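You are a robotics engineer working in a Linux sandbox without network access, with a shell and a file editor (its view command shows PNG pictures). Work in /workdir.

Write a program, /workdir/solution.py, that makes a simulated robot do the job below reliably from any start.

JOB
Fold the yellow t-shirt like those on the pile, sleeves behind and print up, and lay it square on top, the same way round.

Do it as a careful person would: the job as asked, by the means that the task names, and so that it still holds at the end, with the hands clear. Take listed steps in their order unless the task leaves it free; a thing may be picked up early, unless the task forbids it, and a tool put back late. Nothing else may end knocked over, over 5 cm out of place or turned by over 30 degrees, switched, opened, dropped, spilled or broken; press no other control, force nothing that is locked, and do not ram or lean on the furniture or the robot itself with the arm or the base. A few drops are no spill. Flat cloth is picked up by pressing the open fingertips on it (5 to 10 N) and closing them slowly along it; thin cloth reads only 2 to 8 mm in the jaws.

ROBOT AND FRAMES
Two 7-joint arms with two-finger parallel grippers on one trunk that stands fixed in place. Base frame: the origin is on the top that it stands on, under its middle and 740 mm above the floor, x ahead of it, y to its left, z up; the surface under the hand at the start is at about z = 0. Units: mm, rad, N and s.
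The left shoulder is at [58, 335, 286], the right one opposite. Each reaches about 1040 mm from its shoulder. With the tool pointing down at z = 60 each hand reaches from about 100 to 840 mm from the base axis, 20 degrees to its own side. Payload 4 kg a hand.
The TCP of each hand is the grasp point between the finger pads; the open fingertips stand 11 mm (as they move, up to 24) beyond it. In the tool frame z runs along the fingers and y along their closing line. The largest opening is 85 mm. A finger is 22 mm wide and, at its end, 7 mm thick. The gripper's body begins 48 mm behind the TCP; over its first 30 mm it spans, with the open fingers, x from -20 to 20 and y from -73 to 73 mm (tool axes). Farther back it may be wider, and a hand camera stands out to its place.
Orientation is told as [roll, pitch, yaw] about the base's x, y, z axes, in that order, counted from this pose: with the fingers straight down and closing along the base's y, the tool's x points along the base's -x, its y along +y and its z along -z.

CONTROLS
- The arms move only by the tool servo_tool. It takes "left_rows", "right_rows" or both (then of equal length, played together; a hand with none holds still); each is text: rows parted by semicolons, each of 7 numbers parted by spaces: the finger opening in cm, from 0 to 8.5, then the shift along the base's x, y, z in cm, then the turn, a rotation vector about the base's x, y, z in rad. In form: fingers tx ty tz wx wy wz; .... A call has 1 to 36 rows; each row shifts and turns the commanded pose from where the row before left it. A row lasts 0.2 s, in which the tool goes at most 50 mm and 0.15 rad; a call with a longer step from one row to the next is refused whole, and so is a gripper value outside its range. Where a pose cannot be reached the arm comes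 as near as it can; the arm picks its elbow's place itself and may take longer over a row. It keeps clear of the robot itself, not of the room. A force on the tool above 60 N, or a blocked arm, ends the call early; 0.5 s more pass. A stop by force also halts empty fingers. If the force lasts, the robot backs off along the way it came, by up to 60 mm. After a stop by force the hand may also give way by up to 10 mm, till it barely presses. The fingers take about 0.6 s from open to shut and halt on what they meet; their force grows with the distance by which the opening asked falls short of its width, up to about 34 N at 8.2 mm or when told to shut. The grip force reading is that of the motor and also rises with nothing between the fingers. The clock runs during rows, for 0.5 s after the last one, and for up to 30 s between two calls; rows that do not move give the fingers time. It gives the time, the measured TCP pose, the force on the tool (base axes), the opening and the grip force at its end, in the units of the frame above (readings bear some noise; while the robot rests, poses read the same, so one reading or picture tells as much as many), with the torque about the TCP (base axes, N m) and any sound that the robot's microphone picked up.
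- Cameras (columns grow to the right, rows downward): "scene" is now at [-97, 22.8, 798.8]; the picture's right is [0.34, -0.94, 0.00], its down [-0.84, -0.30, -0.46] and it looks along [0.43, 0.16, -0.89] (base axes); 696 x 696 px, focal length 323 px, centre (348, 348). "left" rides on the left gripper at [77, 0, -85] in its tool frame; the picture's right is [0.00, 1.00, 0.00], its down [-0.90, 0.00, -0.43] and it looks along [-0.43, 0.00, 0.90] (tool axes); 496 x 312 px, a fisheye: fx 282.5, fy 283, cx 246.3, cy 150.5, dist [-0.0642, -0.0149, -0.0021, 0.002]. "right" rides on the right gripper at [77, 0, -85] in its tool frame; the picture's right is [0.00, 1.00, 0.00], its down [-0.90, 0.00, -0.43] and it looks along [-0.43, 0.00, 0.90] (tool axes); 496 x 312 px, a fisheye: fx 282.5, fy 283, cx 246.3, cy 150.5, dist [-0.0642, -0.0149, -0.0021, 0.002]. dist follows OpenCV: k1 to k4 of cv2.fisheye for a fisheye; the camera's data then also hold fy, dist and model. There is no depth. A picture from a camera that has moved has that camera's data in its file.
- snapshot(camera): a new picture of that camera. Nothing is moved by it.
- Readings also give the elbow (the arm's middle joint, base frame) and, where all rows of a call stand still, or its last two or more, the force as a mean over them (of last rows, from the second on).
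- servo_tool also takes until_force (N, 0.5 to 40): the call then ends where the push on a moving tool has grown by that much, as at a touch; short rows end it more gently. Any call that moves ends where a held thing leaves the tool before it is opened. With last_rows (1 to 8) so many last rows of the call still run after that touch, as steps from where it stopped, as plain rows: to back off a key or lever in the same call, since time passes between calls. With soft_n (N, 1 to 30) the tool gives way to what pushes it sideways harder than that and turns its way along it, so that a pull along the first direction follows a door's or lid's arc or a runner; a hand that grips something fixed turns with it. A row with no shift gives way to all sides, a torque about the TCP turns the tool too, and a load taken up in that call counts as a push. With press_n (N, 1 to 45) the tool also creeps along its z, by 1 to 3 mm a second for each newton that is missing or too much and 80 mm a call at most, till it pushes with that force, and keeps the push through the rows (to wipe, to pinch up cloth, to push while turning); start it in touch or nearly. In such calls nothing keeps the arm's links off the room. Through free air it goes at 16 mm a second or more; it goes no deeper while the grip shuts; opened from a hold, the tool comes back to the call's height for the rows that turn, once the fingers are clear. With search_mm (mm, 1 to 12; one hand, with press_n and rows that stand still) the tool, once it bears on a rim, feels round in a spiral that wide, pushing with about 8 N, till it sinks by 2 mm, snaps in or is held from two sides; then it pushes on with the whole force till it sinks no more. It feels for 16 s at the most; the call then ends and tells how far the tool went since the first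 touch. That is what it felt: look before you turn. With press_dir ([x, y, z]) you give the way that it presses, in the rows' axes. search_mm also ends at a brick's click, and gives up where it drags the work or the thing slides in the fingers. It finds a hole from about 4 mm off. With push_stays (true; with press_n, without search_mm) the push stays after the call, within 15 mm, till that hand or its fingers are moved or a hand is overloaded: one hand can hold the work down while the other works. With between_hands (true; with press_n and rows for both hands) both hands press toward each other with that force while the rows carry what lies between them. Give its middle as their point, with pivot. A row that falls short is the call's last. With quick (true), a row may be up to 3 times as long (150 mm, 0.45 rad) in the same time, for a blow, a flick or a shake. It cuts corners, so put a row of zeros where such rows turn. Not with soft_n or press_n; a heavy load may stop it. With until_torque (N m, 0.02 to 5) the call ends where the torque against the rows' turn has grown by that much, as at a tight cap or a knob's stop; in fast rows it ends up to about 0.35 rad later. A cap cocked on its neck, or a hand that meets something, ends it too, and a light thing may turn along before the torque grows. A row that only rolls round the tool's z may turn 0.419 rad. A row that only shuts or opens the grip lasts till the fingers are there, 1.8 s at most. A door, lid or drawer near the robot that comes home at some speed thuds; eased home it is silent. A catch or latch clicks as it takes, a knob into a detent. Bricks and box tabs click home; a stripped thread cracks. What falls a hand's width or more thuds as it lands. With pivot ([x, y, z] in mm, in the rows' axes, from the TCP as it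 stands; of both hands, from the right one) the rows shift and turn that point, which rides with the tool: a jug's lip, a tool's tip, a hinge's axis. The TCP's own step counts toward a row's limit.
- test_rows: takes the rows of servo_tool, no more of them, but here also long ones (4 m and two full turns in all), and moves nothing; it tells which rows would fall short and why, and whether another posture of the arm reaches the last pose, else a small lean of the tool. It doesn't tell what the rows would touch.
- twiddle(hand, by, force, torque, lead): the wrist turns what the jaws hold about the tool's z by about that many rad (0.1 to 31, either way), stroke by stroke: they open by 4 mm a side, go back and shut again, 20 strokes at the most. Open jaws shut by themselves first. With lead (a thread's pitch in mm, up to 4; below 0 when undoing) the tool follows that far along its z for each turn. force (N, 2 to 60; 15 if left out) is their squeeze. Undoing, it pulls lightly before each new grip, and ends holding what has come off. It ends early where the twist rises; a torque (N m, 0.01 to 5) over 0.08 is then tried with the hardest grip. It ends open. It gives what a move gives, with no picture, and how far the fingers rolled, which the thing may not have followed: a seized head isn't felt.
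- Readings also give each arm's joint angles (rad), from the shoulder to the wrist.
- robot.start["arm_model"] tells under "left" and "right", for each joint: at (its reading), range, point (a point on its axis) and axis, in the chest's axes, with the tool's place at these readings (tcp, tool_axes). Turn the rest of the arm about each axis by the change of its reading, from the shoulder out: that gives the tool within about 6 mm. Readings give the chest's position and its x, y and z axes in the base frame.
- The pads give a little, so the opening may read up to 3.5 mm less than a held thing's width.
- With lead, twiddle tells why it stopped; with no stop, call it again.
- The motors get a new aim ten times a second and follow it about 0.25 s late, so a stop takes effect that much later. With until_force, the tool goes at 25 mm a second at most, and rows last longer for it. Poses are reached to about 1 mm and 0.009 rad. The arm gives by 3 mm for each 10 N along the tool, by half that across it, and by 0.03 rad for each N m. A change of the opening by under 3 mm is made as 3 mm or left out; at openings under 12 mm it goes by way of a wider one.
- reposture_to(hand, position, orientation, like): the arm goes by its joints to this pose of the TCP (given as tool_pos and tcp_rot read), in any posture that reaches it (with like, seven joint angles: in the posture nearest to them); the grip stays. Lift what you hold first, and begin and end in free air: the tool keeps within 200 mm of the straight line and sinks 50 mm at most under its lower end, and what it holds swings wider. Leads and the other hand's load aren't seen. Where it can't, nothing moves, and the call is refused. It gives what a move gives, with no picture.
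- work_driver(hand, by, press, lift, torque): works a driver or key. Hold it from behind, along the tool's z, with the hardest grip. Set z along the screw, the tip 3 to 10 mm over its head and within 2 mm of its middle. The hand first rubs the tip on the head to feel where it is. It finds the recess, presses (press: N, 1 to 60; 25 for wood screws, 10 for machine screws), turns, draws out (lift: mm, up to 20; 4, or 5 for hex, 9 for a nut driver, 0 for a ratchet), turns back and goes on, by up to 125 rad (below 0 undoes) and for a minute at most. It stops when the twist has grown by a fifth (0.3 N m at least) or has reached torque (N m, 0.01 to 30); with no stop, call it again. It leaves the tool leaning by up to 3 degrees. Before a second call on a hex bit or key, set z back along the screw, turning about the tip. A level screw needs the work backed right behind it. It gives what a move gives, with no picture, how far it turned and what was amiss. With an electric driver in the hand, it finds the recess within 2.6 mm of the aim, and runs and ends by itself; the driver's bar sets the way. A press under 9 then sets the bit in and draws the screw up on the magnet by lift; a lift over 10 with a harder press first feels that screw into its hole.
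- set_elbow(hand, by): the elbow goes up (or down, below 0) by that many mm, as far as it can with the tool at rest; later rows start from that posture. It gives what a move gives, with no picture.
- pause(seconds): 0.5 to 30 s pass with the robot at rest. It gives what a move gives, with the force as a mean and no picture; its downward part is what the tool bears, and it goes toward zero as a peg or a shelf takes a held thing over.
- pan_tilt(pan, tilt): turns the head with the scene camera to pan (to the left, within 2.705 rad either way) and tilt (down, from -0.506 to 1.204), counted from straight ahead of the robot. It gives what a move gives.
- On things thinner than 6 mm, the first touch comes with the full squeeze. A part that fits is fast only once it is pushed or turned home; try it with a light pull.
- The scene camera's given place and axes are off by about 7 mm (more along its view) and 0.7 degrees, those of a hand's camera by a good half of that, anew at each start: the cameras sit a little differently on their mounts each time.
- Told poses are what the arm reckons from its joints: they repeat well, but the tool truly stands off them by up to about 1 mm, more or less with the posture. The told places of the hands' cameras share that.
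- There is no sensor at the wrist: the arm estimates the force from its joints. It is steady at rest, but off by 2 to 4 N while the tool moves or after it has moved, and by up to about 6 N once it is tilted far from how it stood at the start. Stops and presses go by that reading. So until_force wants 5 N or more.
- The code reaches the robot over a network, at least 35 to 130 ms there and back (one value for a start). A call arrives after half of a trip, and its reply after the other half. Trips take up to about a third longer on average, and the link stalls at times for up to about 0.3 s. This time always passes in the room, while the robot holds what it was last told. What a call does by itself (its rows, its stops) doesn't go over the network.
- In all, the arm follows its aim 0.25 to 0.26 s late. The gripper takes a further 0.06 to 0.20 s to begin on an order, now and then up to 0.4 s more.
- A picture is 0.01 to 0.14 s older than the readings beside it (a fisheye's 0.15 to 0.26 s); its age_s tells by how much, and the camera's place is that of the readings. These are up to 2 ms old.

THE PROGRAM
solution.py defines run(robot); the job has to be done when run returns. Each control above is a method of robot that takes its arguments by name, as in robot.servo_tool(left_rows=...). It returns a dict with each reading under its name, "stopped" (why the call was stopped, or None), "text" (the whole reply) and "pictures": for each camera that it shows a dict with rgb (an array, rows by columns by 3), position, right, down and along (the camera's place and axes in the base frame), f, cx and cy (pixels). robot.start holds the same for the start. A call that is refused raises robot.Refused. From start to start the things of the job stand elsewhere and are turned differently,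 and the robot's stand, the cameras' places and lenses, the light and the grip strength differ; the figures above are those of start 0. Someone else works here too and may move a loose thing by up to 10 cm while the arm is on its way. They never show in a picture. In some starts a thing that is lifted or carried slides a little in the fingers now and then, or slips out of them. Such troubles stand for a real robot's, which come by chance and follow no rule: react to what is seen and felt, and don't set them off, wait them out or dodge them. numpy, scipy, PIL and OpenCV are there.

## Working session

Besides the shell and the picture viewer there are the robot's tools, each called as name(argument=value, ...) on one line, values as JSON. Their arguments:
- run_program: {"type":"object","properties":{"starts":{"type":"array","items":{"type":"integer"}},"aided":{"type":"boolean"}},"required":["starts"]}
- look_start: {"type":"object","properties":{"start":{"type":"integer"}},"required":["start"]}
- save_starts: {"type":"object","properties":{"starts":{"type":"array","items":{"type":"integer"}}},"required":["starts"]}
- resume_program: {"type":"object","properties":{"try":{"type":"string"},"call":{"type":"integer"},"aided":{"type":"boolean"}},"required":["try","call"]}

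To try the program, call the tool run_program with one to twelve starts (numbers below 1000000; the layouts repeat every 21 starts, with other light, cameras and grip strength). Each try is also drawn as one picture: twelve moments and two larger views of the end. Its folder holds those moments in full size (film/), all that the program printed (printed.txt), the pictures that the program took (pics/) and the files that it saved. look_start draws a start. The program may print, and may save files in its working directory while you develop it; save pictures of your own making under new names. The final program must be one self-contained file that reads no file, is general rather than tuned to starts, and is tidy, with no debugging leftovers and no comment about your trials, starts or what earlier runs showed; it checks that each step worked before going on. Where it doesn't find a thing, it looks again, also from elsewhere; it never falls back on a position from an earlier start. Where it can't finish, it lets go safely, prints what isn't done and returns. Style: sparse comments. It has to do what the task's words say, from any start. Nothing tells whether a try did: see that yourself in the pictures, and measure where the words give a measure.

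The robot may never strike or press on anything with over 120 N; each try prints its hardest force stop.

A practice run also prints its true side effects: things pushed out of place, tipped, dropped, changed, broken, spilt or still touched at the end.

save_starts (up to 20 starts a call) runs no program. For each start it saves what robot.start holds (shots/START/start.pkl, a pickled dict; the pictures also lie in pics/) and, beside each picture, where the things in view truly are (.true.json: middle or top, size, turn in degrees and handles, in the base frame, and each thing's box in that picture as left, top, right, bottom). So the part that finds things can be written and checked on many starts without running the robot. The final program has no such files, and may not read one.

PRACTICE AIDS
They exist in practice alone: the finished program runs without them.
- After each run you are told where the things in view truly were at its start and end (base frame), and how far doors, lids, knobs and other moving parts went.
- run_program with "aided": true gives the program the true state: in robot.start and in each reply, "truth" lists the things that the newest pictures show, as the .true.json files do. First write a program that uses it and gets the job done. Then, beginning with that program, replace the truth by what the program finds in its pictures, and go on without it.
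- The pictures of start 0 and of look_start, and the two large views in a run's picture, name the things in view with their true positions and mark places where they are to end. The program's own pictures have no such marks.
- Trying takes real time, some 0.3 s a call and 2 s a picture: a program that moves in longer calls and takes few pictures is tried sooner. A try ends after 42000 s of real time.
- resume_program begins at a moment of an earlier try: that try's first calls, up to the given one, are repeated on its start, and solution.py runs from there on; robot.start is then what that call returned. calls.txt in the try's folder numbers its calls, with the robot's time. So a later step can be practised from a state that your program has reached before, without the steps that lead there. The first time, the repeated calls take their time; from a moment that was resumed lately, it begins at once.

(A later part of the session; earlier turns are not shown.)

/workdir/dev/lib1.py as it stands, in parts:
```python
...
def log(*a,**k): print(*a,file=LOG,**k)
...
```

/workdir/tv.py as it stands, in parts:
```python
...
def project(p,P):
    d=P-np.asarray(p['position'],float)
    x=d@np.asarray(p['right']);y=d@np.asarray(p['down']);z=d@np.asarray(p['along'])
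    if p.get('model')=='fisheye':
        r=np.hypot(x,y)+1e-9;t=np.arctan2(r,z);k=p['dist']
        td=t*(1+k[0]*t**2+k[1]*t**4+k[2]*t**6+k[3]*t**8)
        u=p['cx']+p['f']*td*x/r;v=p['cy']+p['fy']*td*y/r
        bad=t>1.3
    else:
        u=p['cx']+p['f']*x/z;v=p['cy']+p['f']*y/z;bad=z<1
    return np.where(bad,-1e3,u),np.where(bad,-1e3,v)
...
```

View /workdir/v/a.png

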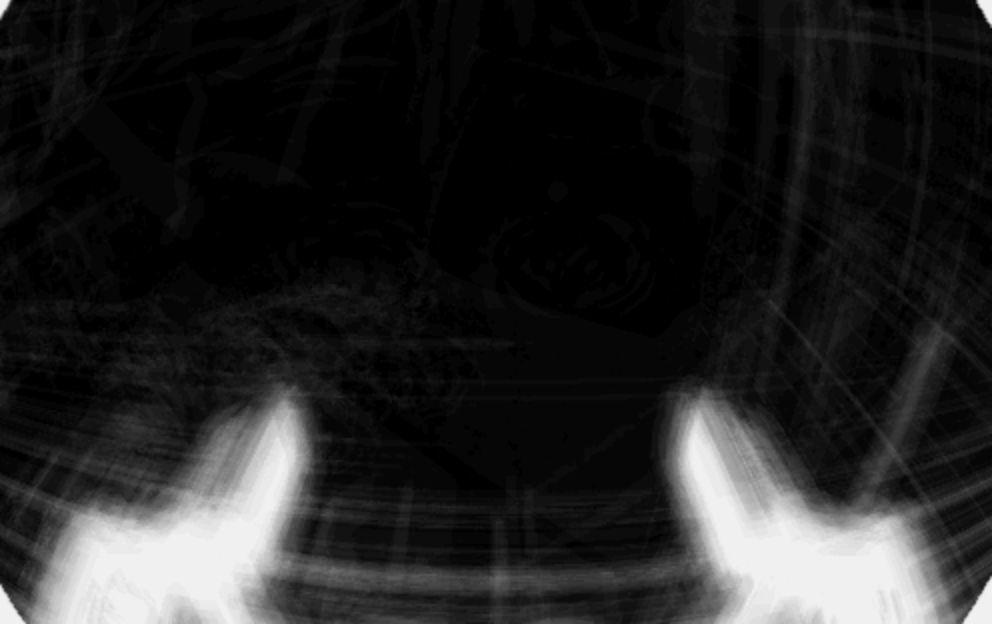

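```bash
mkdir -p /workdir/src && cd /workdir && cat > src/a_geom.py <<'EOF'
"""Spread the crumpled t-shirt face down, fold it like those on the pile and lay it on top.

Lengths are in mm, in the base frame. A hand's pose is the array
[x, y, z of the fingertips, heading of the hand's camera side, lean x, lean y, opening],
where the lean is the way the fingers point, times their angle from straight down.
"""
import itertools

import cv2
import numpy as np
from scipy import ndimage, optimize
from scipy.spatial.transform import Rotation

HANDS = ("left", "right")
OTHER = {"left": "right", "right": "left"}
SHOULDER = {"left": np.array([60.0, 330.0, 286.0]), "right": np.array([60.0, -330.0, 286.0])}
UPPER_ARM, FOREARM, HAND, TIP = 421.0, 314.0, 334.0, 24.0
UP = np.array([0.0, 0.0, 1.0])

# The garment, as (u, v): across from its middle and up from its hem.
HALF_WIDTH, LENGTH = 155.0, 436.0
HALF_OUTLINE = np.array([(0, 0), (155, 0), (160, 259), (201, 255), (238, 332), (128, 395),
                         (63, 427), (50, 436), (25, 426), (0, 423)], float)
OUTLINE = np.vstack([HALF_OUTLINE, HALF_OUTLINE[-2:0:-1] * (-1, 1)])
PRINT_RADIUS = 48.0
# A folded one, as (u, v) from the middle of its print.
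PACK_HALF_WIDTH, PACK_FOLD, PACK_SHOULDER, PACK_TOP, PACK_HEIGHT = 92.0, -74.0, 128.0, 146.0, 21.0


class Setback(Exception):
    """A step did not work, but the job can be taken up again."""


class Stuck(Exception):
    """The job cannot be finished."""


# ---------------------------------------------------------------- geometry

def norm(v):
    return np.sqrt((np.asarray(v) ** 2).sum(-1))


def unit(v):
    return np.asarray(v) / (norm(v)[..., None] + 1e-9)


def dot(a, b):
    return (a * b).sum(-1)


def heading(v):
    return np.arctan2(v[..., 1], v[..., 0])


def way(angle):
    return np.stack([np.cos(angle), np.sin(angle)], -1)


def perp(v):
    return np.stack([-v[..., 1], v[..., 0]], -1)


def wrap(angle, period=2 * np.pi):
    return (angle + period / 2) % period - period / 2


def over(excess, scale):
    """Cost of going over a limit."""
    return (np.maximum(excess, 0) / scale) ** 2


def lifted(xy, z):
    xy = np.asarray(xy, float)
    return np.concatenate([xy, np.full(xy.shape[:-1] + (1,), float(z))], -1)


def grid(*axes):
    return np.stack(np.meshgrid(*axes, indexing="ij"), -1).reshape(-1, len(axes))


def along_line(points, step):
    """Evenly spaced points on a polyline."""
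    points = np.asarray(points, float)
    run = np.r_[0, np.cumsum(norm(np.diff(points, axis=0)))]
    at = np.arange(0, run[-1], step)
    return np.stack([np.interp(at, run, column) for column in points.T], -1)


def gap_to_segment(p, a, b):
    share = np.clip(dot(p - a, b - a) / (dot(b - a, b - a) + 1e-9), 0, 1)
    return norm(p - a - (b - a) * share[..., None])


class Frame:
    """A place and direction on the table, or an array of them; v runs toward the collar."""

    def __init__(self, origin, angle):
        self.origin, self.angle = np.asarray(origin, float), angle
        self.v = way(angle)
        self.u = perp(self.v)

    def __call__(self, u, v):
        return self.origin + self.u * u + self.v * v

    def __getitem__(self, index):
        return Frame(self.origin[index], self.angle[index])

    def world(self, uv):
        uv = np.asarray(uv, float)
        return self(uv[..., :1], uv[..., 1:])

    def local(self, xy):
        return np.stack([dot(xy - self.origin, self.u), dot(xy - self.origin, self.v)], -1)


# ---------------------------------------------------------------- arm model

BALL_RADII = np.array([18, 28, 28, 26, 26, 42, 42, 42, 48, 44, 44, 52, 48, 48, 55, 50, 50], float)
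FINGERS, CAMERA, WRIST, ELBOW, MOVING = 0, slice(3, 5), 8, 11, 13


def pose(xy, z, yaw, opening=0.0, lean=(0.0, 0.0)):
    return np.array([xy[0], xy[1], z, yaw, lean[0], lean[1], opening], float)


def azimuth(hand, xy):
    return heading(np.asarray(xy)[..., :2] - SHOULDER[hand][:2])


def tool_axes(p):
    angle = norm(p[..., 4:6])[..., None]
    toward, side = unit(p[..., 4:6]), way(p[..., 3])
    part = dot(side, toward)[..., None]
    x = np.concatenate([side + toward * part * (np.cos(angle) - 1), part * np.sin(angle)], -1)
    z = np.concatenate([toward * np.sin(angle), -np.cos(angle)], -1)
    return x, np.cross(z, x), z


def arm_balls(hand, p, elbow=None):
    """Centres of the balls that stand for the arm, from the fingers to its base."""
    x, y, z = tool_axes(p)
    tip, shoulder = p[..., :3], SHOULDER[hand]
    wrist = tip - HAND * z
    if elbow is None:
        span, out = norm(wrist - shoulder)[..., None], unit(wrist - shoulder)
        foot = (span ** 2 + UPPER_ARM ** 2 - FOREARM ** 2) / (2 * span)
        rise = np.sqrt(np.maximum(UPPER_ARM ** 2 - foot ** 2, 0))
        elbow = shoulder + out * foot + unit(UP - out * out[..., 2:]) * rise
    knuckle, camera = tip - 95 * z, tip - 122 * z + 80 * x
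    balls = [tip - 30 * z, knuckle + 42 * y, knuckle - 42 * y, camera + 26 * y, camera - 26 * y,
             tip - 150 * z, tip - 210 * z, tip - 275 * z,
             wrist, (2 * wrist + elbow) / 3, (wrist + 2 * elbow) / 3,
             elbow, (2 * elbow + shoulder) / 3, (elbow + 2 * shoulder) / 3,
             shoulder, shoulder - 100 * UP, shoulder - 200 * UP]
    return np.stack(np.broadcast_arrays(*balls), -2)


def joint_cost(hand, p, balls):
    """How near a pose takes the joints to their ends."""
    wrist = balls[..., WRIST, :]
    span = wrist - SHOULDER[hand]
    bend = np.arccos(np.clip(dot(unit(wrist - balls[..., ELBOW, :]), unit(p[..., :3] - wrist)), -1, 1))
    return (over(norm(span) - 700, 9) + over(275 - norm(span), 8) + over(160 - norm(span[..., :2]), 12)
            + over(bend - 1.88, 0.04) + over(np.abs(p[..., 3] - heading(span)) - 2.55, 0.15))


def clash_cost(balls, others, radii):
    squares = ((balls[..., :MOVING, :] ** 2).sum(-1)[..., None] + (others ** 2).sum(-1)[..., None, :]
               - 2 * balls[..., :MOVING, :] @ np.swapaxes(others, -1, -2))
    gaps = np.sqrt(np.maximum(squares, 0)) - BALL_RADII[:MOVING, None] - radii
    return over(20 - gaps.min((-1, -2)), 9)


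# ---------------------------------------------------------------- pictures

def project(camera, points):
    """Pixel columns and rows of points; the camera's place and axes may be arrays."""
    ray = points - np.asarray(camera["position"], float)
    x, y, z = (dot(ray, np.asarray(camera[axis], float)) for axis in ("right", "down", "along"))
    off = np.hypot(x, y) + 1e-9
    angle = np.minimum(np.arctan2(off, z), 1.4)
    if camera.get("model") == "fisheye":
        radius = angle * (1 + sum(k * angle ** (2 * i + 2) for i, k in enumerate(camera["dist"])))
    else:
        radius = np.tan(angle)
    return (camera["cx"] + camera["f"] * radius * x / off,
            camera["cy"] + camera.get("fy", camera["f"]) * radius * y / off)


def in_sight(camera, column, row):
    """Inside the picture, and in a hand's picture not behind its open fingers."""
    rows, columns = camera["rgb"].shape[:2]
    inside = (column > 2) & (column < columns - 3) & (row > 2) & (row < rows - 3)
    if camera.get("model") == "fisheye":
        aside = np.abs(column - camera["cx"])
        inside &= (aside < 205) & ((row < camera["cy"] + 30) | (aside < 76))
    return inside


def sharpness(camera, points):
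    """How well a camera shows points of the table: 1 straight below it from 400 mm."""
    ray = np.asarray(camera["position"], float) - points
    return 400 * ray[..., 2] ** 2 / norm(ray) ** 3


def chroma(rgb):
    logs = np.log(rgb.astype(np.float32) + 4)
    return logs[..., 0] - logs[..., 1], logs[..., 1] - logs[..., 2]


def disc(radius):
    return cv2.getStructuringElement(cv2.MORPH_ELLIPSE, (2 * int(radius) + 1,) * 2)


def pieces(mask, least):
    """The connected parts of a mask that have at least so many pixels, largest first."""
    _, labels, stats, _ = cv2.connectedComponentsWithStats(mask.astype(np.uint8))
    areas = stats[1:, cv2.CC_STAT_AREA]
    return [labels == i + 1 for i in np.argsort(-areas) if areas[i] >= least]


class TopView:
    """A level plane as seen from straight above, pieced together from pictures."""

    def __init__(self, low, high, z, step):
        self.low, self.z, self.step = np.asarray(low, float), z, step
        xy = np.meshgrid(np.arange(low[0], high[0], step), np.arange(low[1], high[1], step))
        self.xy = np.stack(xy, -1).astype(np.float32)
        self.rgb = np.zeros(self.xy.shape[:2] + (3,), np.uint8)
        self.quality = np.zeros(self.xy.shape[:2], np.float32)

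    def add(self, camera, weight=1.0):
        points = lifted(self.xy, self.z)
        column, row = (a.astype(np.float32) for a in project(camera, points))
        hidden = cv2.remap(camera["hidden"], column, row, cv2.INTER_NEAREST)
        quality = weight * sharpness(camera, points) * (in_sight(camera, column, row) & (hidden == 0))
        better = quality > self.quality * 1.15
        self.rgb[better] = cv2.remap(camera["rgb"], column, row, cv2.INTER_CUBIC)[better]
        self.quality[better] = quality[better]
        return better

    def pixel(self, xy):
        return (np.asarray(xy, float) - self.low) / self.step

    def read(self, image, xy):
        where = self.pixel(xy)
        return ndimage.map_coordinates(image, [where[..., 1], where[..., 0]], np.float32, order=1, mode="nearest")

    def polygon(self, xy):
        mask = np.zeros(self.quality.shape, np.uint8)
        return cv2.fillPoly(mask, [np.round(self.pixel(xy)).astype(np.int32)], 1) > 0

    def grown(self, mask, by):
        return self.distance(mask) <= by

    def distance(self, mask):
        """Signed distance from a mask, below zero inside it."""
        inside = mask.astype(np.uint8)
        return self.step * (cv2.distanceTransform(1 - inside, cv2.DIST_L2, 5)
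                            - cv2.distanceTransform(inside, cv2.DIST_L2, 5))

    def colours(self):
        return chroma(cv2.GaussianBlur(self.rgb, (0, 0), max(0.6, 1.2 / self.step)))

    def yellow(self):
        red, green = self.colours()
        return (red > 0.08) & (green > 0.55) & (green - 1.15 * red > 0.33) & (self.rgb[..., 0] > 45)

    def blue(self):
        red, green = self.colours()
        return (green < -0.25) & (np.abs(red) < 0.45) & (self.rgb[..., 2] > 60)
EOF
cat > src/b_room.py <<'EOF'


# ---------------------------------------------------------------- the room

MAST = np.array([(-10.0, 0.0, z) for z in range(20, 800, 40)])
MAST_RADII = np.where(MAST[:, 2] < 70, 58.0, 26.0)
RIM = 22.0


class Room:
    """The table, what stands round it and what lies on it."""

    def __init__(self, pictures):
        view = TopView((-700, -1150), (1100, 1150), 0, 4)
        for picture in pictures:
            view.add(picture)
        red, green = view.colours()
        greenish = (red < -0.12) & (green > 0.08) & (norm(view.xy - (250, 0)) < 400)
        if greenish.sum() < 2000:
            raise Stuck("the table is not in sight")
        unlike = np.hypot(red - np.median(red[greenish]), green - np.median(green[greenish]))
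        felt = cv2.morphologyEx((unlike < 0.13).astype(np.uint8), cv2.MORPH_OPEN, disc(2))
        parts = [part for part in pieces(felt, 600) if np.median(unlike[part]) < 0.075]
        centre, size, turn = cv2.minAreaRect(view.xy[np.any(parts, 0)])
        angle = np.radians(turn) + (size[0] < size[1]) * np.pi / 2
        self.normals = way(angle + np.arange(4) * np.pi / 2)
        self.edges = self.normals @ centre + np.tile([max(size), min(size)], 2) / 2
        corners = cv2.boxPoints((centre, size, turn))
        self.low, self.high = corners.min(0) - 80, corners.max(0) + 80

        # A long side counts as walled unless plain floor shows beyond it.
        self.open = np.array([i % 2 == 1 and self.floor_beyond(view, i) for i in range(4)])
        self.walls = self.edges + np.where(self.open, 400, [130, 32, 130, 32])

        seen = ~view.grown(view.quality == 0, 12) & (self.beyond_edge(view.xy).max(-1) < -16)
        garments = view.grown(view.yellow() | view.blue(), 30)
        garments = ndimage.binary_fill_holes(garments)
        odd = cv2.morphologyEx((seen & (unlike > 0.3) & ~garments).astype(np.uint8), cv2.MORPH_CLOSE, disc(3))
        self.clutter = [view.xy[part] for part in pieces(odd, 60)]

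        self.map = TopView(self.low - 200, self.high + 200, 0, 10)
        self.pile = None
        self.chart()

    def beyond_edge(self, xy):
        return xy @ self.normals.T - self.edges

    def floor_beyond(self, view, side):
        normal = self.normals[side]
        band = Frame(normal * self.edges[side], heading(normal))
        places = band.world(grid(np.arange(-500, 500, 8), np.arange(50, 200, 3))).reshape(-1, 50, 2)
        grey = view.read(view.rgb.mean(-1), places)
        grey = grey[(view.read(view.quality, places) > 0).all(1) & (grey.min(1) > 0)]
        if len(grey) < 15:
            return False
        low, high = np.percentile(grey, [10, 90], axis=1)
        return np.percentile(low / high, 70) > 0.8

    def note_pile(self, pile, top):
        self.pile, self.pile_top = pile, top
        self.chart()

    def pile_outline(self, margin=0.0):
        side = PACK_HALF_WIDTH + margin
        return self.pile.world([(-side, PACK_FOLD - margin), (side, PACK_FOLD - margin),
                                (side, PACK_TOP + margin), (-side, PACK_TOP + margin)])

    def chart(self):
        """Maps of what it costs to let cloth lie at a place, and to pinch it there."""
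        xy = self.map.xy
        taken = norm(xy - MAST[0, :2]) < 58
        for hand in HANDS:
            taken |= norm(xy - SHOULDER[hand][:2]) < 50
        for points in self.clutter:
            taken |= self.map.polygon(cv2.convexHull(points)[:, 0])
        if self.pile is not None:
            taken |= self.map.polygon(self.pile_outline(5))
        room, beyond = self.map.distance(taken), self.beyond_edge(xy)
        self.cloth_cost = (over(25 - room, 18)
                           + over(beyond - np.where(self.open, RIM, -5), np.where(self.open, 45, 15)).sum(-1))
        self.pinch_cost = over(50 - room, 15) + over(beyond + np.where(self.open, 0, 10), 10).sum(-1)

    def lookup(self, table, xy):
        where = np.clip(np.round(self.map.pixel(xy)).astype(int), 0, np.array(table.shape[1::-1]) - 1)
        return table[where[..., 1], where[..., 0]]

    def intrusion(self, balls):
        """How far an arm reaches into the margin kept from the walls and the table top."""
        moving, radii = balls[..., :MOVING - 1, :], BALL_RADII[:MOVING - 1]
        walls = (moving[..., :2] @ self.normals.T - self.walls).max(-1) + radii
        return np.maximum(walls.max(-1), (radii + 25 - moving[..., 2])[..., 1:].max(-1))

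    def pose_cost(self, hand, p, balls):
        return (joint_cost(hand, p, balls) + over(self.intrusion(balls), 4) + 1.5 * norm(p[..., 4:6]) ** 2
                + clash_cost(balls, np.vstack([MAST, SHOULDER[OTHER[hand]] - np.outer([0, 80, 160, 240], UP)]),
                             np.r_[MAST_RADII, 55, 50, 50, 50]))


# ---------------------------------------------------------------- the pile

def pack_match(view, yellow, centre, angles):
    """How well the outline of a folded shirt round this print fits, for each angle."""
    side = [(s * PACK_HALF_WIDTH, v, s, 0) for s in (-1, 1) for v in np.arange(PACK_FOLD + 10, PACK_SHOULDER - 10, 8)]
    fold = [(u, PACK_FOLD, 0, -1) for u in np.arange(-80, 81, 8)]
    top = [(u, PACK_TOP - 8, 0, 2) for u in np.arange(-60, 61, 12)]
    rim = np.array(side + fold + top)
    frames = Frame(centre, angles[:, None])
    return np.mean([np.sign(-d) * view.read(yellow, frames.world(rim[:, :2] + d * rim[:, 2:])).mean(1)
                    for d in (-14, -8, -3, 3, 8, 14)], 0) * 2


def find_packs(view):
    """Folded shirts with their print up, as (match, frame at the print, radius of the print)."""
    yellow, found = view.yellow().astype(np.float32), []
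    blue = cv2.morphologyEx(view.blue().astype(np.uint8), cv2.MORPH_CLOSE, disc(5 / view.step))
    for ring in pieces(blue, 1200 / view.step ** 2):
        hull = cv2.convexHull(view.xy[ring])
        moments = cv2.moments(hull)
        radius = np.sqrt(moments["m00"] / np.pi)
        if not 0.8 < radius / PRINT_RADIUS < 1.3:
            continue
        centre = np.array([moments["m10"], moments["m01"]]) / moments["m00"]
        angles = np.radians(np.arange(0, 360, 0.5))
        match = ndimage.gaussian_filter1d(pack_match(view, yellow, centre, angles), 3, mode="wrap")
        found.append((match.max(), Frame(centre, angles[match.argmax()]), radius))
    return sorted(found, key=lambda pack: -pack[0])
EOF
cat > dev/t_room.py <<'EOF'
import pickle,json
exec(open('src/a_geom.py').read()+open('src/b_room.py').read())
np.set_printoptions(precision=0,suppress=True)
def hidden(cam,s,skip=None):
    m=np.zeros(cam['rgb'].shape[:2],np.uint8)
    ch=[(MAST[:-3],MAST_RADII[:-3])]
    for h in HANDS:
        p=pose(s[h+'_tool_pos'],s[h+'_tool_pos'][2]-24,np.pi)
        ch.append((arm_balls(h,p,np.array(s[h+'_elbow'])),BALL_RADII))
    for b,r in ch:
        pts=along_line(np.c_[b,r],20)
        c,rw=project(cam,pts[:,:3]);d=pts[:,:3]-cam['position']
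        depth=np.maximum(d@cam['along'],.5*norm(d))
        for a,b_,q in zip(c,rw,cam['f']*(pts[:,3]+12)/depth): cv2.circle(m,(int(a),int(b_)),int(q),1,-1)
    return m
ims=[]
for i in range(20):
    s=pickle.load(open(f'shots/{i}/start.pkl','rb'));c=s['pictures']['scene'];c['hidden']=hidden(c,s)
    R=Room([c]);v=TopView(R.low,R.high,42,2.5);v.add(c);pk=find_packs(v)
    T=[t for t in json.load(open(f'shots/{i}/pics/000_scene.true.json'))['things'] if 'folded' in t['name']]
    T=max(T,key=lambda t:t['centre'][2]) if T else None
    print(i,R.edges,np.round(np.degrees(heading(R.normals[0]))),R.open*1,[p.mean(0) for p in R.clutter],[(round(float(m),2),f(0,38)-T['centre'][:2],round(np.degrees(wrap(f.angle-np.radians(T['yaw']+90))),1),round(r,1)) for m,f,r in pk])
    w=TopView((-400,-950),(900,950),0,5);w.add(c);im=w.rgb[:,:,::-1].copy()
    im[np.abs(R.beyond_edge(w.xy).max(-1))<3]=(255,0,255)
    for p in R.clutter: im[w.polygon(cv2.convexHull(p)[:,0])]=(255,255,0)
    ims.append(im.transpose(1,0,2)[::-1,::-1])
cv2.imwrite('v/b.png',np.vstack([np.hstack(ims[i:i+4]) for i in range(0,20,4)]))
EOF
python3 dev/t_room.py | sed 's/np.float64//g;s/array//g;s/, dtype=float32//g'
```

```text
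0 [728. 150. 443. 496.] 89.0 [0 0 0 1] [([-101.,  -52.]), ([-93., 465.])] [(0.45, ([11.,  4.]), (-1.0), (45.1))]
1 [804.  18. 378. 643.] 89.0 [0 0 0 0] [] []
2 [810.  40. 362. 604.] 90.0 [0 1 0 0] [([  54., -303.])] []
3 [307. 242. 861. 412.] 135.0 [0 1 0 0] [([-195.,   80.]), ([ 695., -180.])] [(0.74, ([-0.,  3.]), (-0.5), (44.6))]
4 [594.  44. 554. 592.] 90.0 [0 1 0 0] [([ 551., -297.])] [(0.58, ([-9.,  9.]), (1.5), (44.5))]
5 [570. 208. 598. 436.] 90.0 [0 0 0 1] [([-137.,   16.]), ([-144.,  338.])] [(0.35, ([-2.,  4.]), (5.5), (41.2))]
6 [554. 211. 603. 423.] 90.0 [0 0 0 1] [([-139.,  -30.]), ([-143.,  349.]), ([ 48., 295.])] [(0.61, ([-10., -13.]), (-1.0), (43.7))]
7 [814.  40. 366. 612.] 90.0 [0 1 0 1] [([  51., -306.])] []Traceback (most recent call last):
  File "/workdir/dev/t_room.py", line 22, in <module>
    print(i,R.edges,np.round(np.degrees(heading(R.normals[0]))),R.open*1,[p.mean(0) for p in R.clutter],[(round(float(m),2),f(0,38)-T['centre'][:2],round(np.degrees(wrap(f.angle-np.radians(T['yaw']+90))),1),round(r,1)) for m,f,r in pk])
                                                                                                                                    ~^^^^^^^^^^
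TypeError: 'NoneType' object is not subscriptable
```

View /workdir/v/b.png

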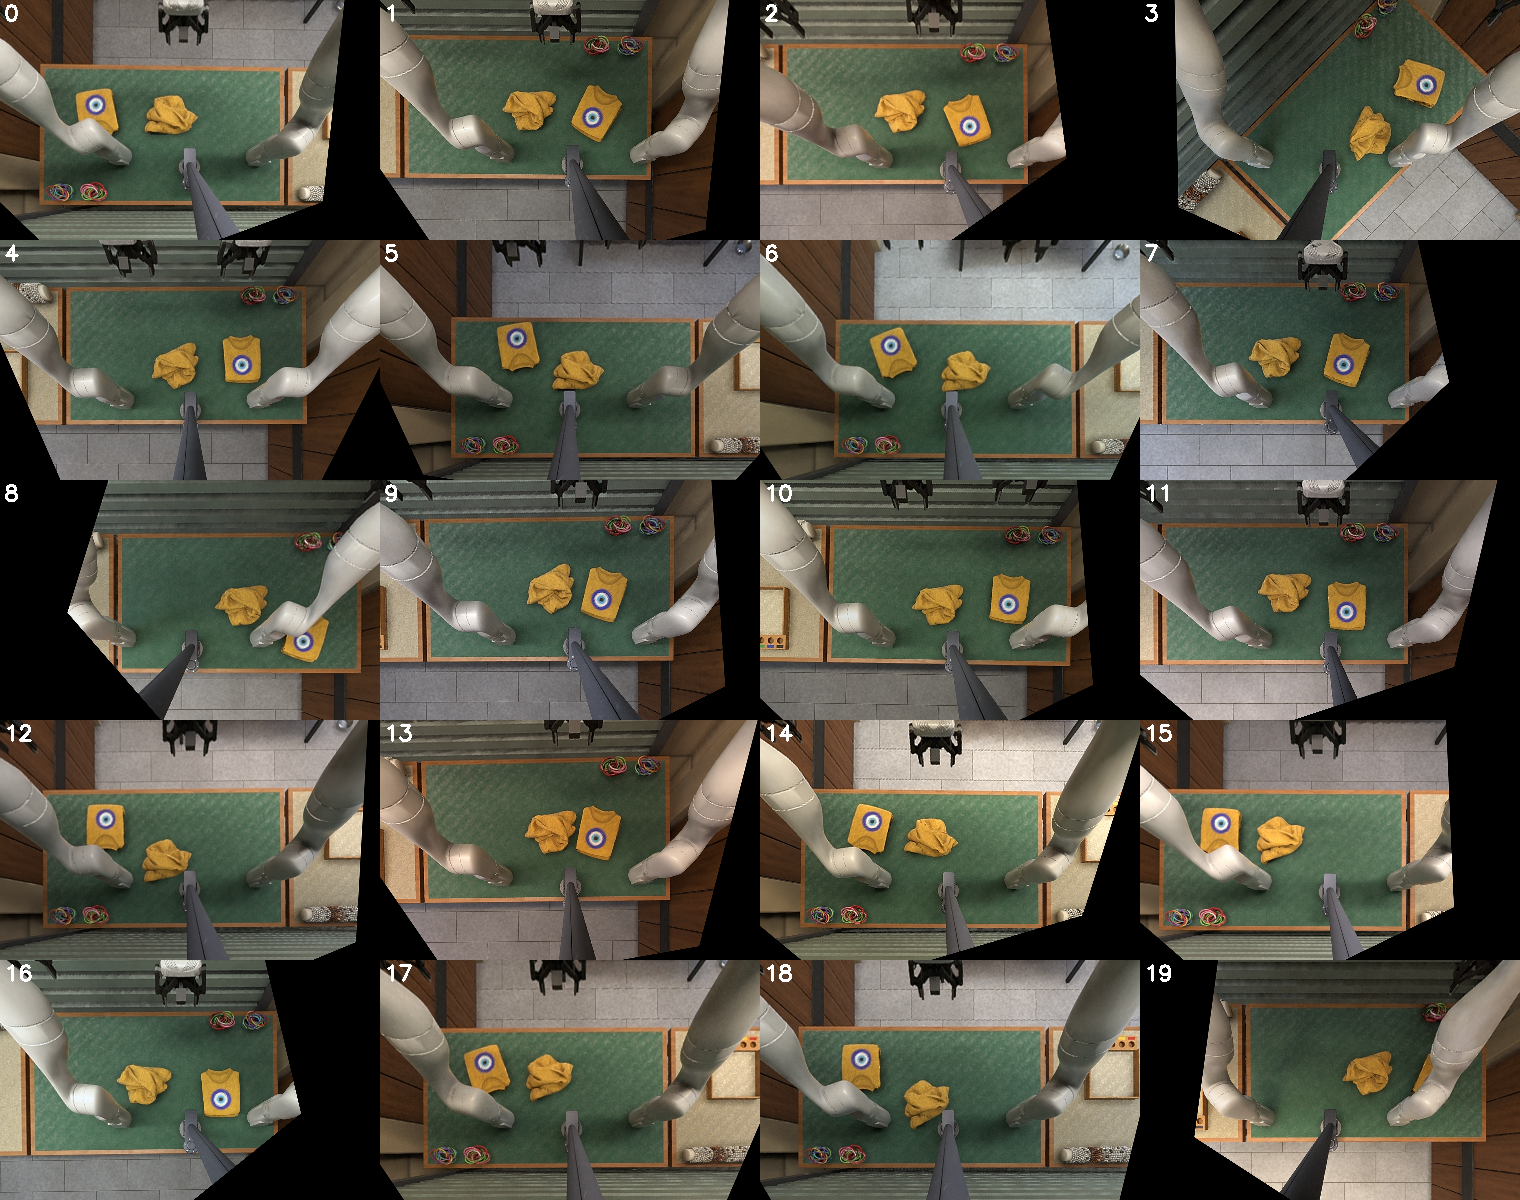

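```bash
cd /workdir && python3 - <<'EOF'
import re
s=open('src/a_geom.py').read()
s=s.replace('''        hidden = cv2.remap(camera["hidden"], column, row, cv2.INTER_NEAREST)
        quality = weight * sharpness(camera, points) * (in_sight(camera, column, row) & (hidden == 0))
''','''        skip = max(int(8 / self.step), 1)
        clear = cv2.resize(unhidden(camera, points[::skip, ::skip]).astype(np.uint8), self.quality.shape[::-1])
        quality = weight * sharpness(camera, points) * in_sight(camera, column, row) * clear
''')
s=s.replace('''def sharpness(''','''def unhidden(camera, points):
    """Which points are not behind the robot, given as rows of x, y, z, radius."""
    eye, robot = np.asarray(camera["position"], float), camera["robot"]
    reach = norm(robot[:, :3] - eye)
    cone = np.sqrt(1 - np.minimum((robot[:, 3] + 8) / reach, 0.9) ** 2)
    rays = points - eye
    return ~((unit(rays) @ unit(robot[:, :3] - eye).T > cone) & (norm(rays)[..., None] > reach - 50)).any(-1)


def sharpness(''')
open('src/a_geom.py','w').write(s)
s=open('src/b_room.py').read()
s=s.replace('''MAST = np.array([(-10.0, 0.0, z) for z in range(20, 800, 40)])
MAST_RADII = np.where(MAST[:, 2] < 70, 58.0, 26.0)''','''MAST = np.array([(0.0, 0.0, 20.0), (8.0, 0.0, 80.0)] + [(-0.17 * z, 0.0, z) for z in range(130, 500, 45)])
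MAST_RADII = np.r_[54.0, 38.0, np.full(len(MAST) - 2, 28.0)]''')
open('src/b_room.py','w').write(s)
s=open('dev/t_room.py').read()
a=s.index('def hidden');b=s.index('ims=[]')
s=s[:a]+'''def hidden(cam,s):
    ch=[np.c_[MAST,MAST_RADII]]
    for h in HANDS:
        p=pose(s[h+'_tool_pos'],s[h+'_tool_pos'][2]-24,np.pi)
        ch.append(along_line(np.c_[arm_balls(h,p,np.array(s[h+'_elbow'])),BALL_RADII],35))
        ch.append([[*SHOULDER[h][:2],20,50]])
    return np.vstack(ch)
bands=[]
'''+s[b:]
s=s.replace("c['hidden']","c['robot']").replace("for m,f,r in pk]","for m,f,r in pk if T]")
s=s.replace("    ims.append(","""    bb=[]
    for side in (1,3):
        n=R.normals[side];F=Frame(n*R.edges[side],heading(n));P=F.world(grid(np.arange(-600,600,4),np.arange(0,260,4))).reshape(300,-1,2)
        w2=TopView((-700,-1150),(1100,1150),0,4);w2.add(c);px=w2.pixel(P).astype('f4');bb.append(cv2.remap(w2.rgb,px[...,0],px[...,1],1).transpose(1,0,2)[::-1,:,::-1])
    bands.append(np.hstack(bb))
    ims.append(""")
s+="cv2.imwrite('v/a.png',np.hstack([np.vstack(bands[:10]),np.vstack(bands[10:])]))\n"
open('dev/t_room.py','w').write(s)
EOF
python3 dev/t_room.py | sed 's/np.float64//g;s/array//g;s/, dtype=float32//g'
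```

```text
0 [728. 150. 443. 496.] 89.0 [0 0 0 1] [([-93., 465.]), ([96.,  4.])] [(0.44, ([11.,  4.]), (-1.0), (45.2))]
1 [804.  18. 378. 643.] 89.0 [0 0 0 0] [([ 600., -146.]), ([104., -13.])] [(0.61, ([ 23., -10.]), (-2.5), (46.2))]
2 [810.  40. 362. 604.] 90.0 [0 1 0 0] [([ 553., -115.])] [(0.75, ([-5.,  5.]), (0.0), (44.9))]
3 [307. 242. 861. 412.] 135.0 [0 1 0 0] [([-228.,   92.]), ([ 695., -180.])] [(0.74, ([-0.,  3.]), (-0.5), (44.6))]
4 [594.  44. 554. 592.] 90.0 [0 1 0 0] [([ 551., -297.])] [(0.66, ([-9.,  8.]), (0.0), (44.5))]
5 [570. 208. 598. 436.] 90.0 [0 0 0 1] [([-144.,  338.]), ([-181.,   20.])] [(0.68, ([-2.,  1.]), (-0.5), (45.4))]
6 [554. 212. 602. 424.] 90.0 [0 0 0 1] [([-176.,  -44.]), ([-143.,  349.])] [(0.63, ([-10., -13.]), (-1.0), (43.6))]
7 [814.  40. 366. 612.] 90.0 [0 1 0 1] [([ 574., -142.])] [(0.66, ([-2.,  1.]), (-3.0), (46.2))]
8 [338.  84. 822. 560.] 90.0 [0 1 0 1] [([ 517., -564.])] []
9 [694.  28. 490. 644.] 90.0 [0 0 0 0] [([ 603., -236.]), ([ 96., -25.])] [(0.64, ([ 16., -16.]), (-2.0), (47.0))]
10 [591.  44. 574. 597.] 89.0 [0 0 0 0] [([ 553., -317.])] [(0.65, ([-10.,  -7.]), (-0.5), (44.7))]
11 [814.  44. 362. 608.] 90.0 [0 1 0 1] [([ 568., -112.])] [(0.7, ([-5.,  3.]), (-1.5), (46.0))]
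12 [710. 159. 449. 482.] 90.0 [0 0 0 1] [([-93., 479.])] [(0.53, ([-11.,  -1.]), (-1.5), (43.7))]
13 [706.  28. 478. 636.] 91.0 [0 1 0 0] [([ 584., -218.]), ([96.,  0.])] [(0.62, ([15.,  4.]), (-1.0), (45.9))]
14 [723. 163. 435. 475.] 90.0 [0 0 0 1] [([-89., 493.])] [(0.64, ([-10.,   4.]), (-2.0), (43.8))]
15 [826. 176. 350. 476.] 90.0 [0 0 0 1] [([143., 682.]), ([-142.,  545.]), ([-108.,  634.])] []
16 [773.  89. 414. 569.] 91.0 [0 1 0 0] [([ 526., -146.]), ([92., -1.])] [(0.73, ([3., 7.]), (0.0), (46.1))]
17 [706. 160. 460. 486.] 90.0 [0 0 0 1] [([-90., 481.])] [(0.46, ([-5., -7.]), (-1.0), (44.1))]
18 [734. 160. 450. 492.] 90.0 [0 0 0 1] [([-96., 503.])] [(0.56, ([ 0., 12.]), (0.0), (45.2))]
19 [394.  28. 750. 608.] 90.0 [0 1 0 0] [([ 569., -482.])] []
```

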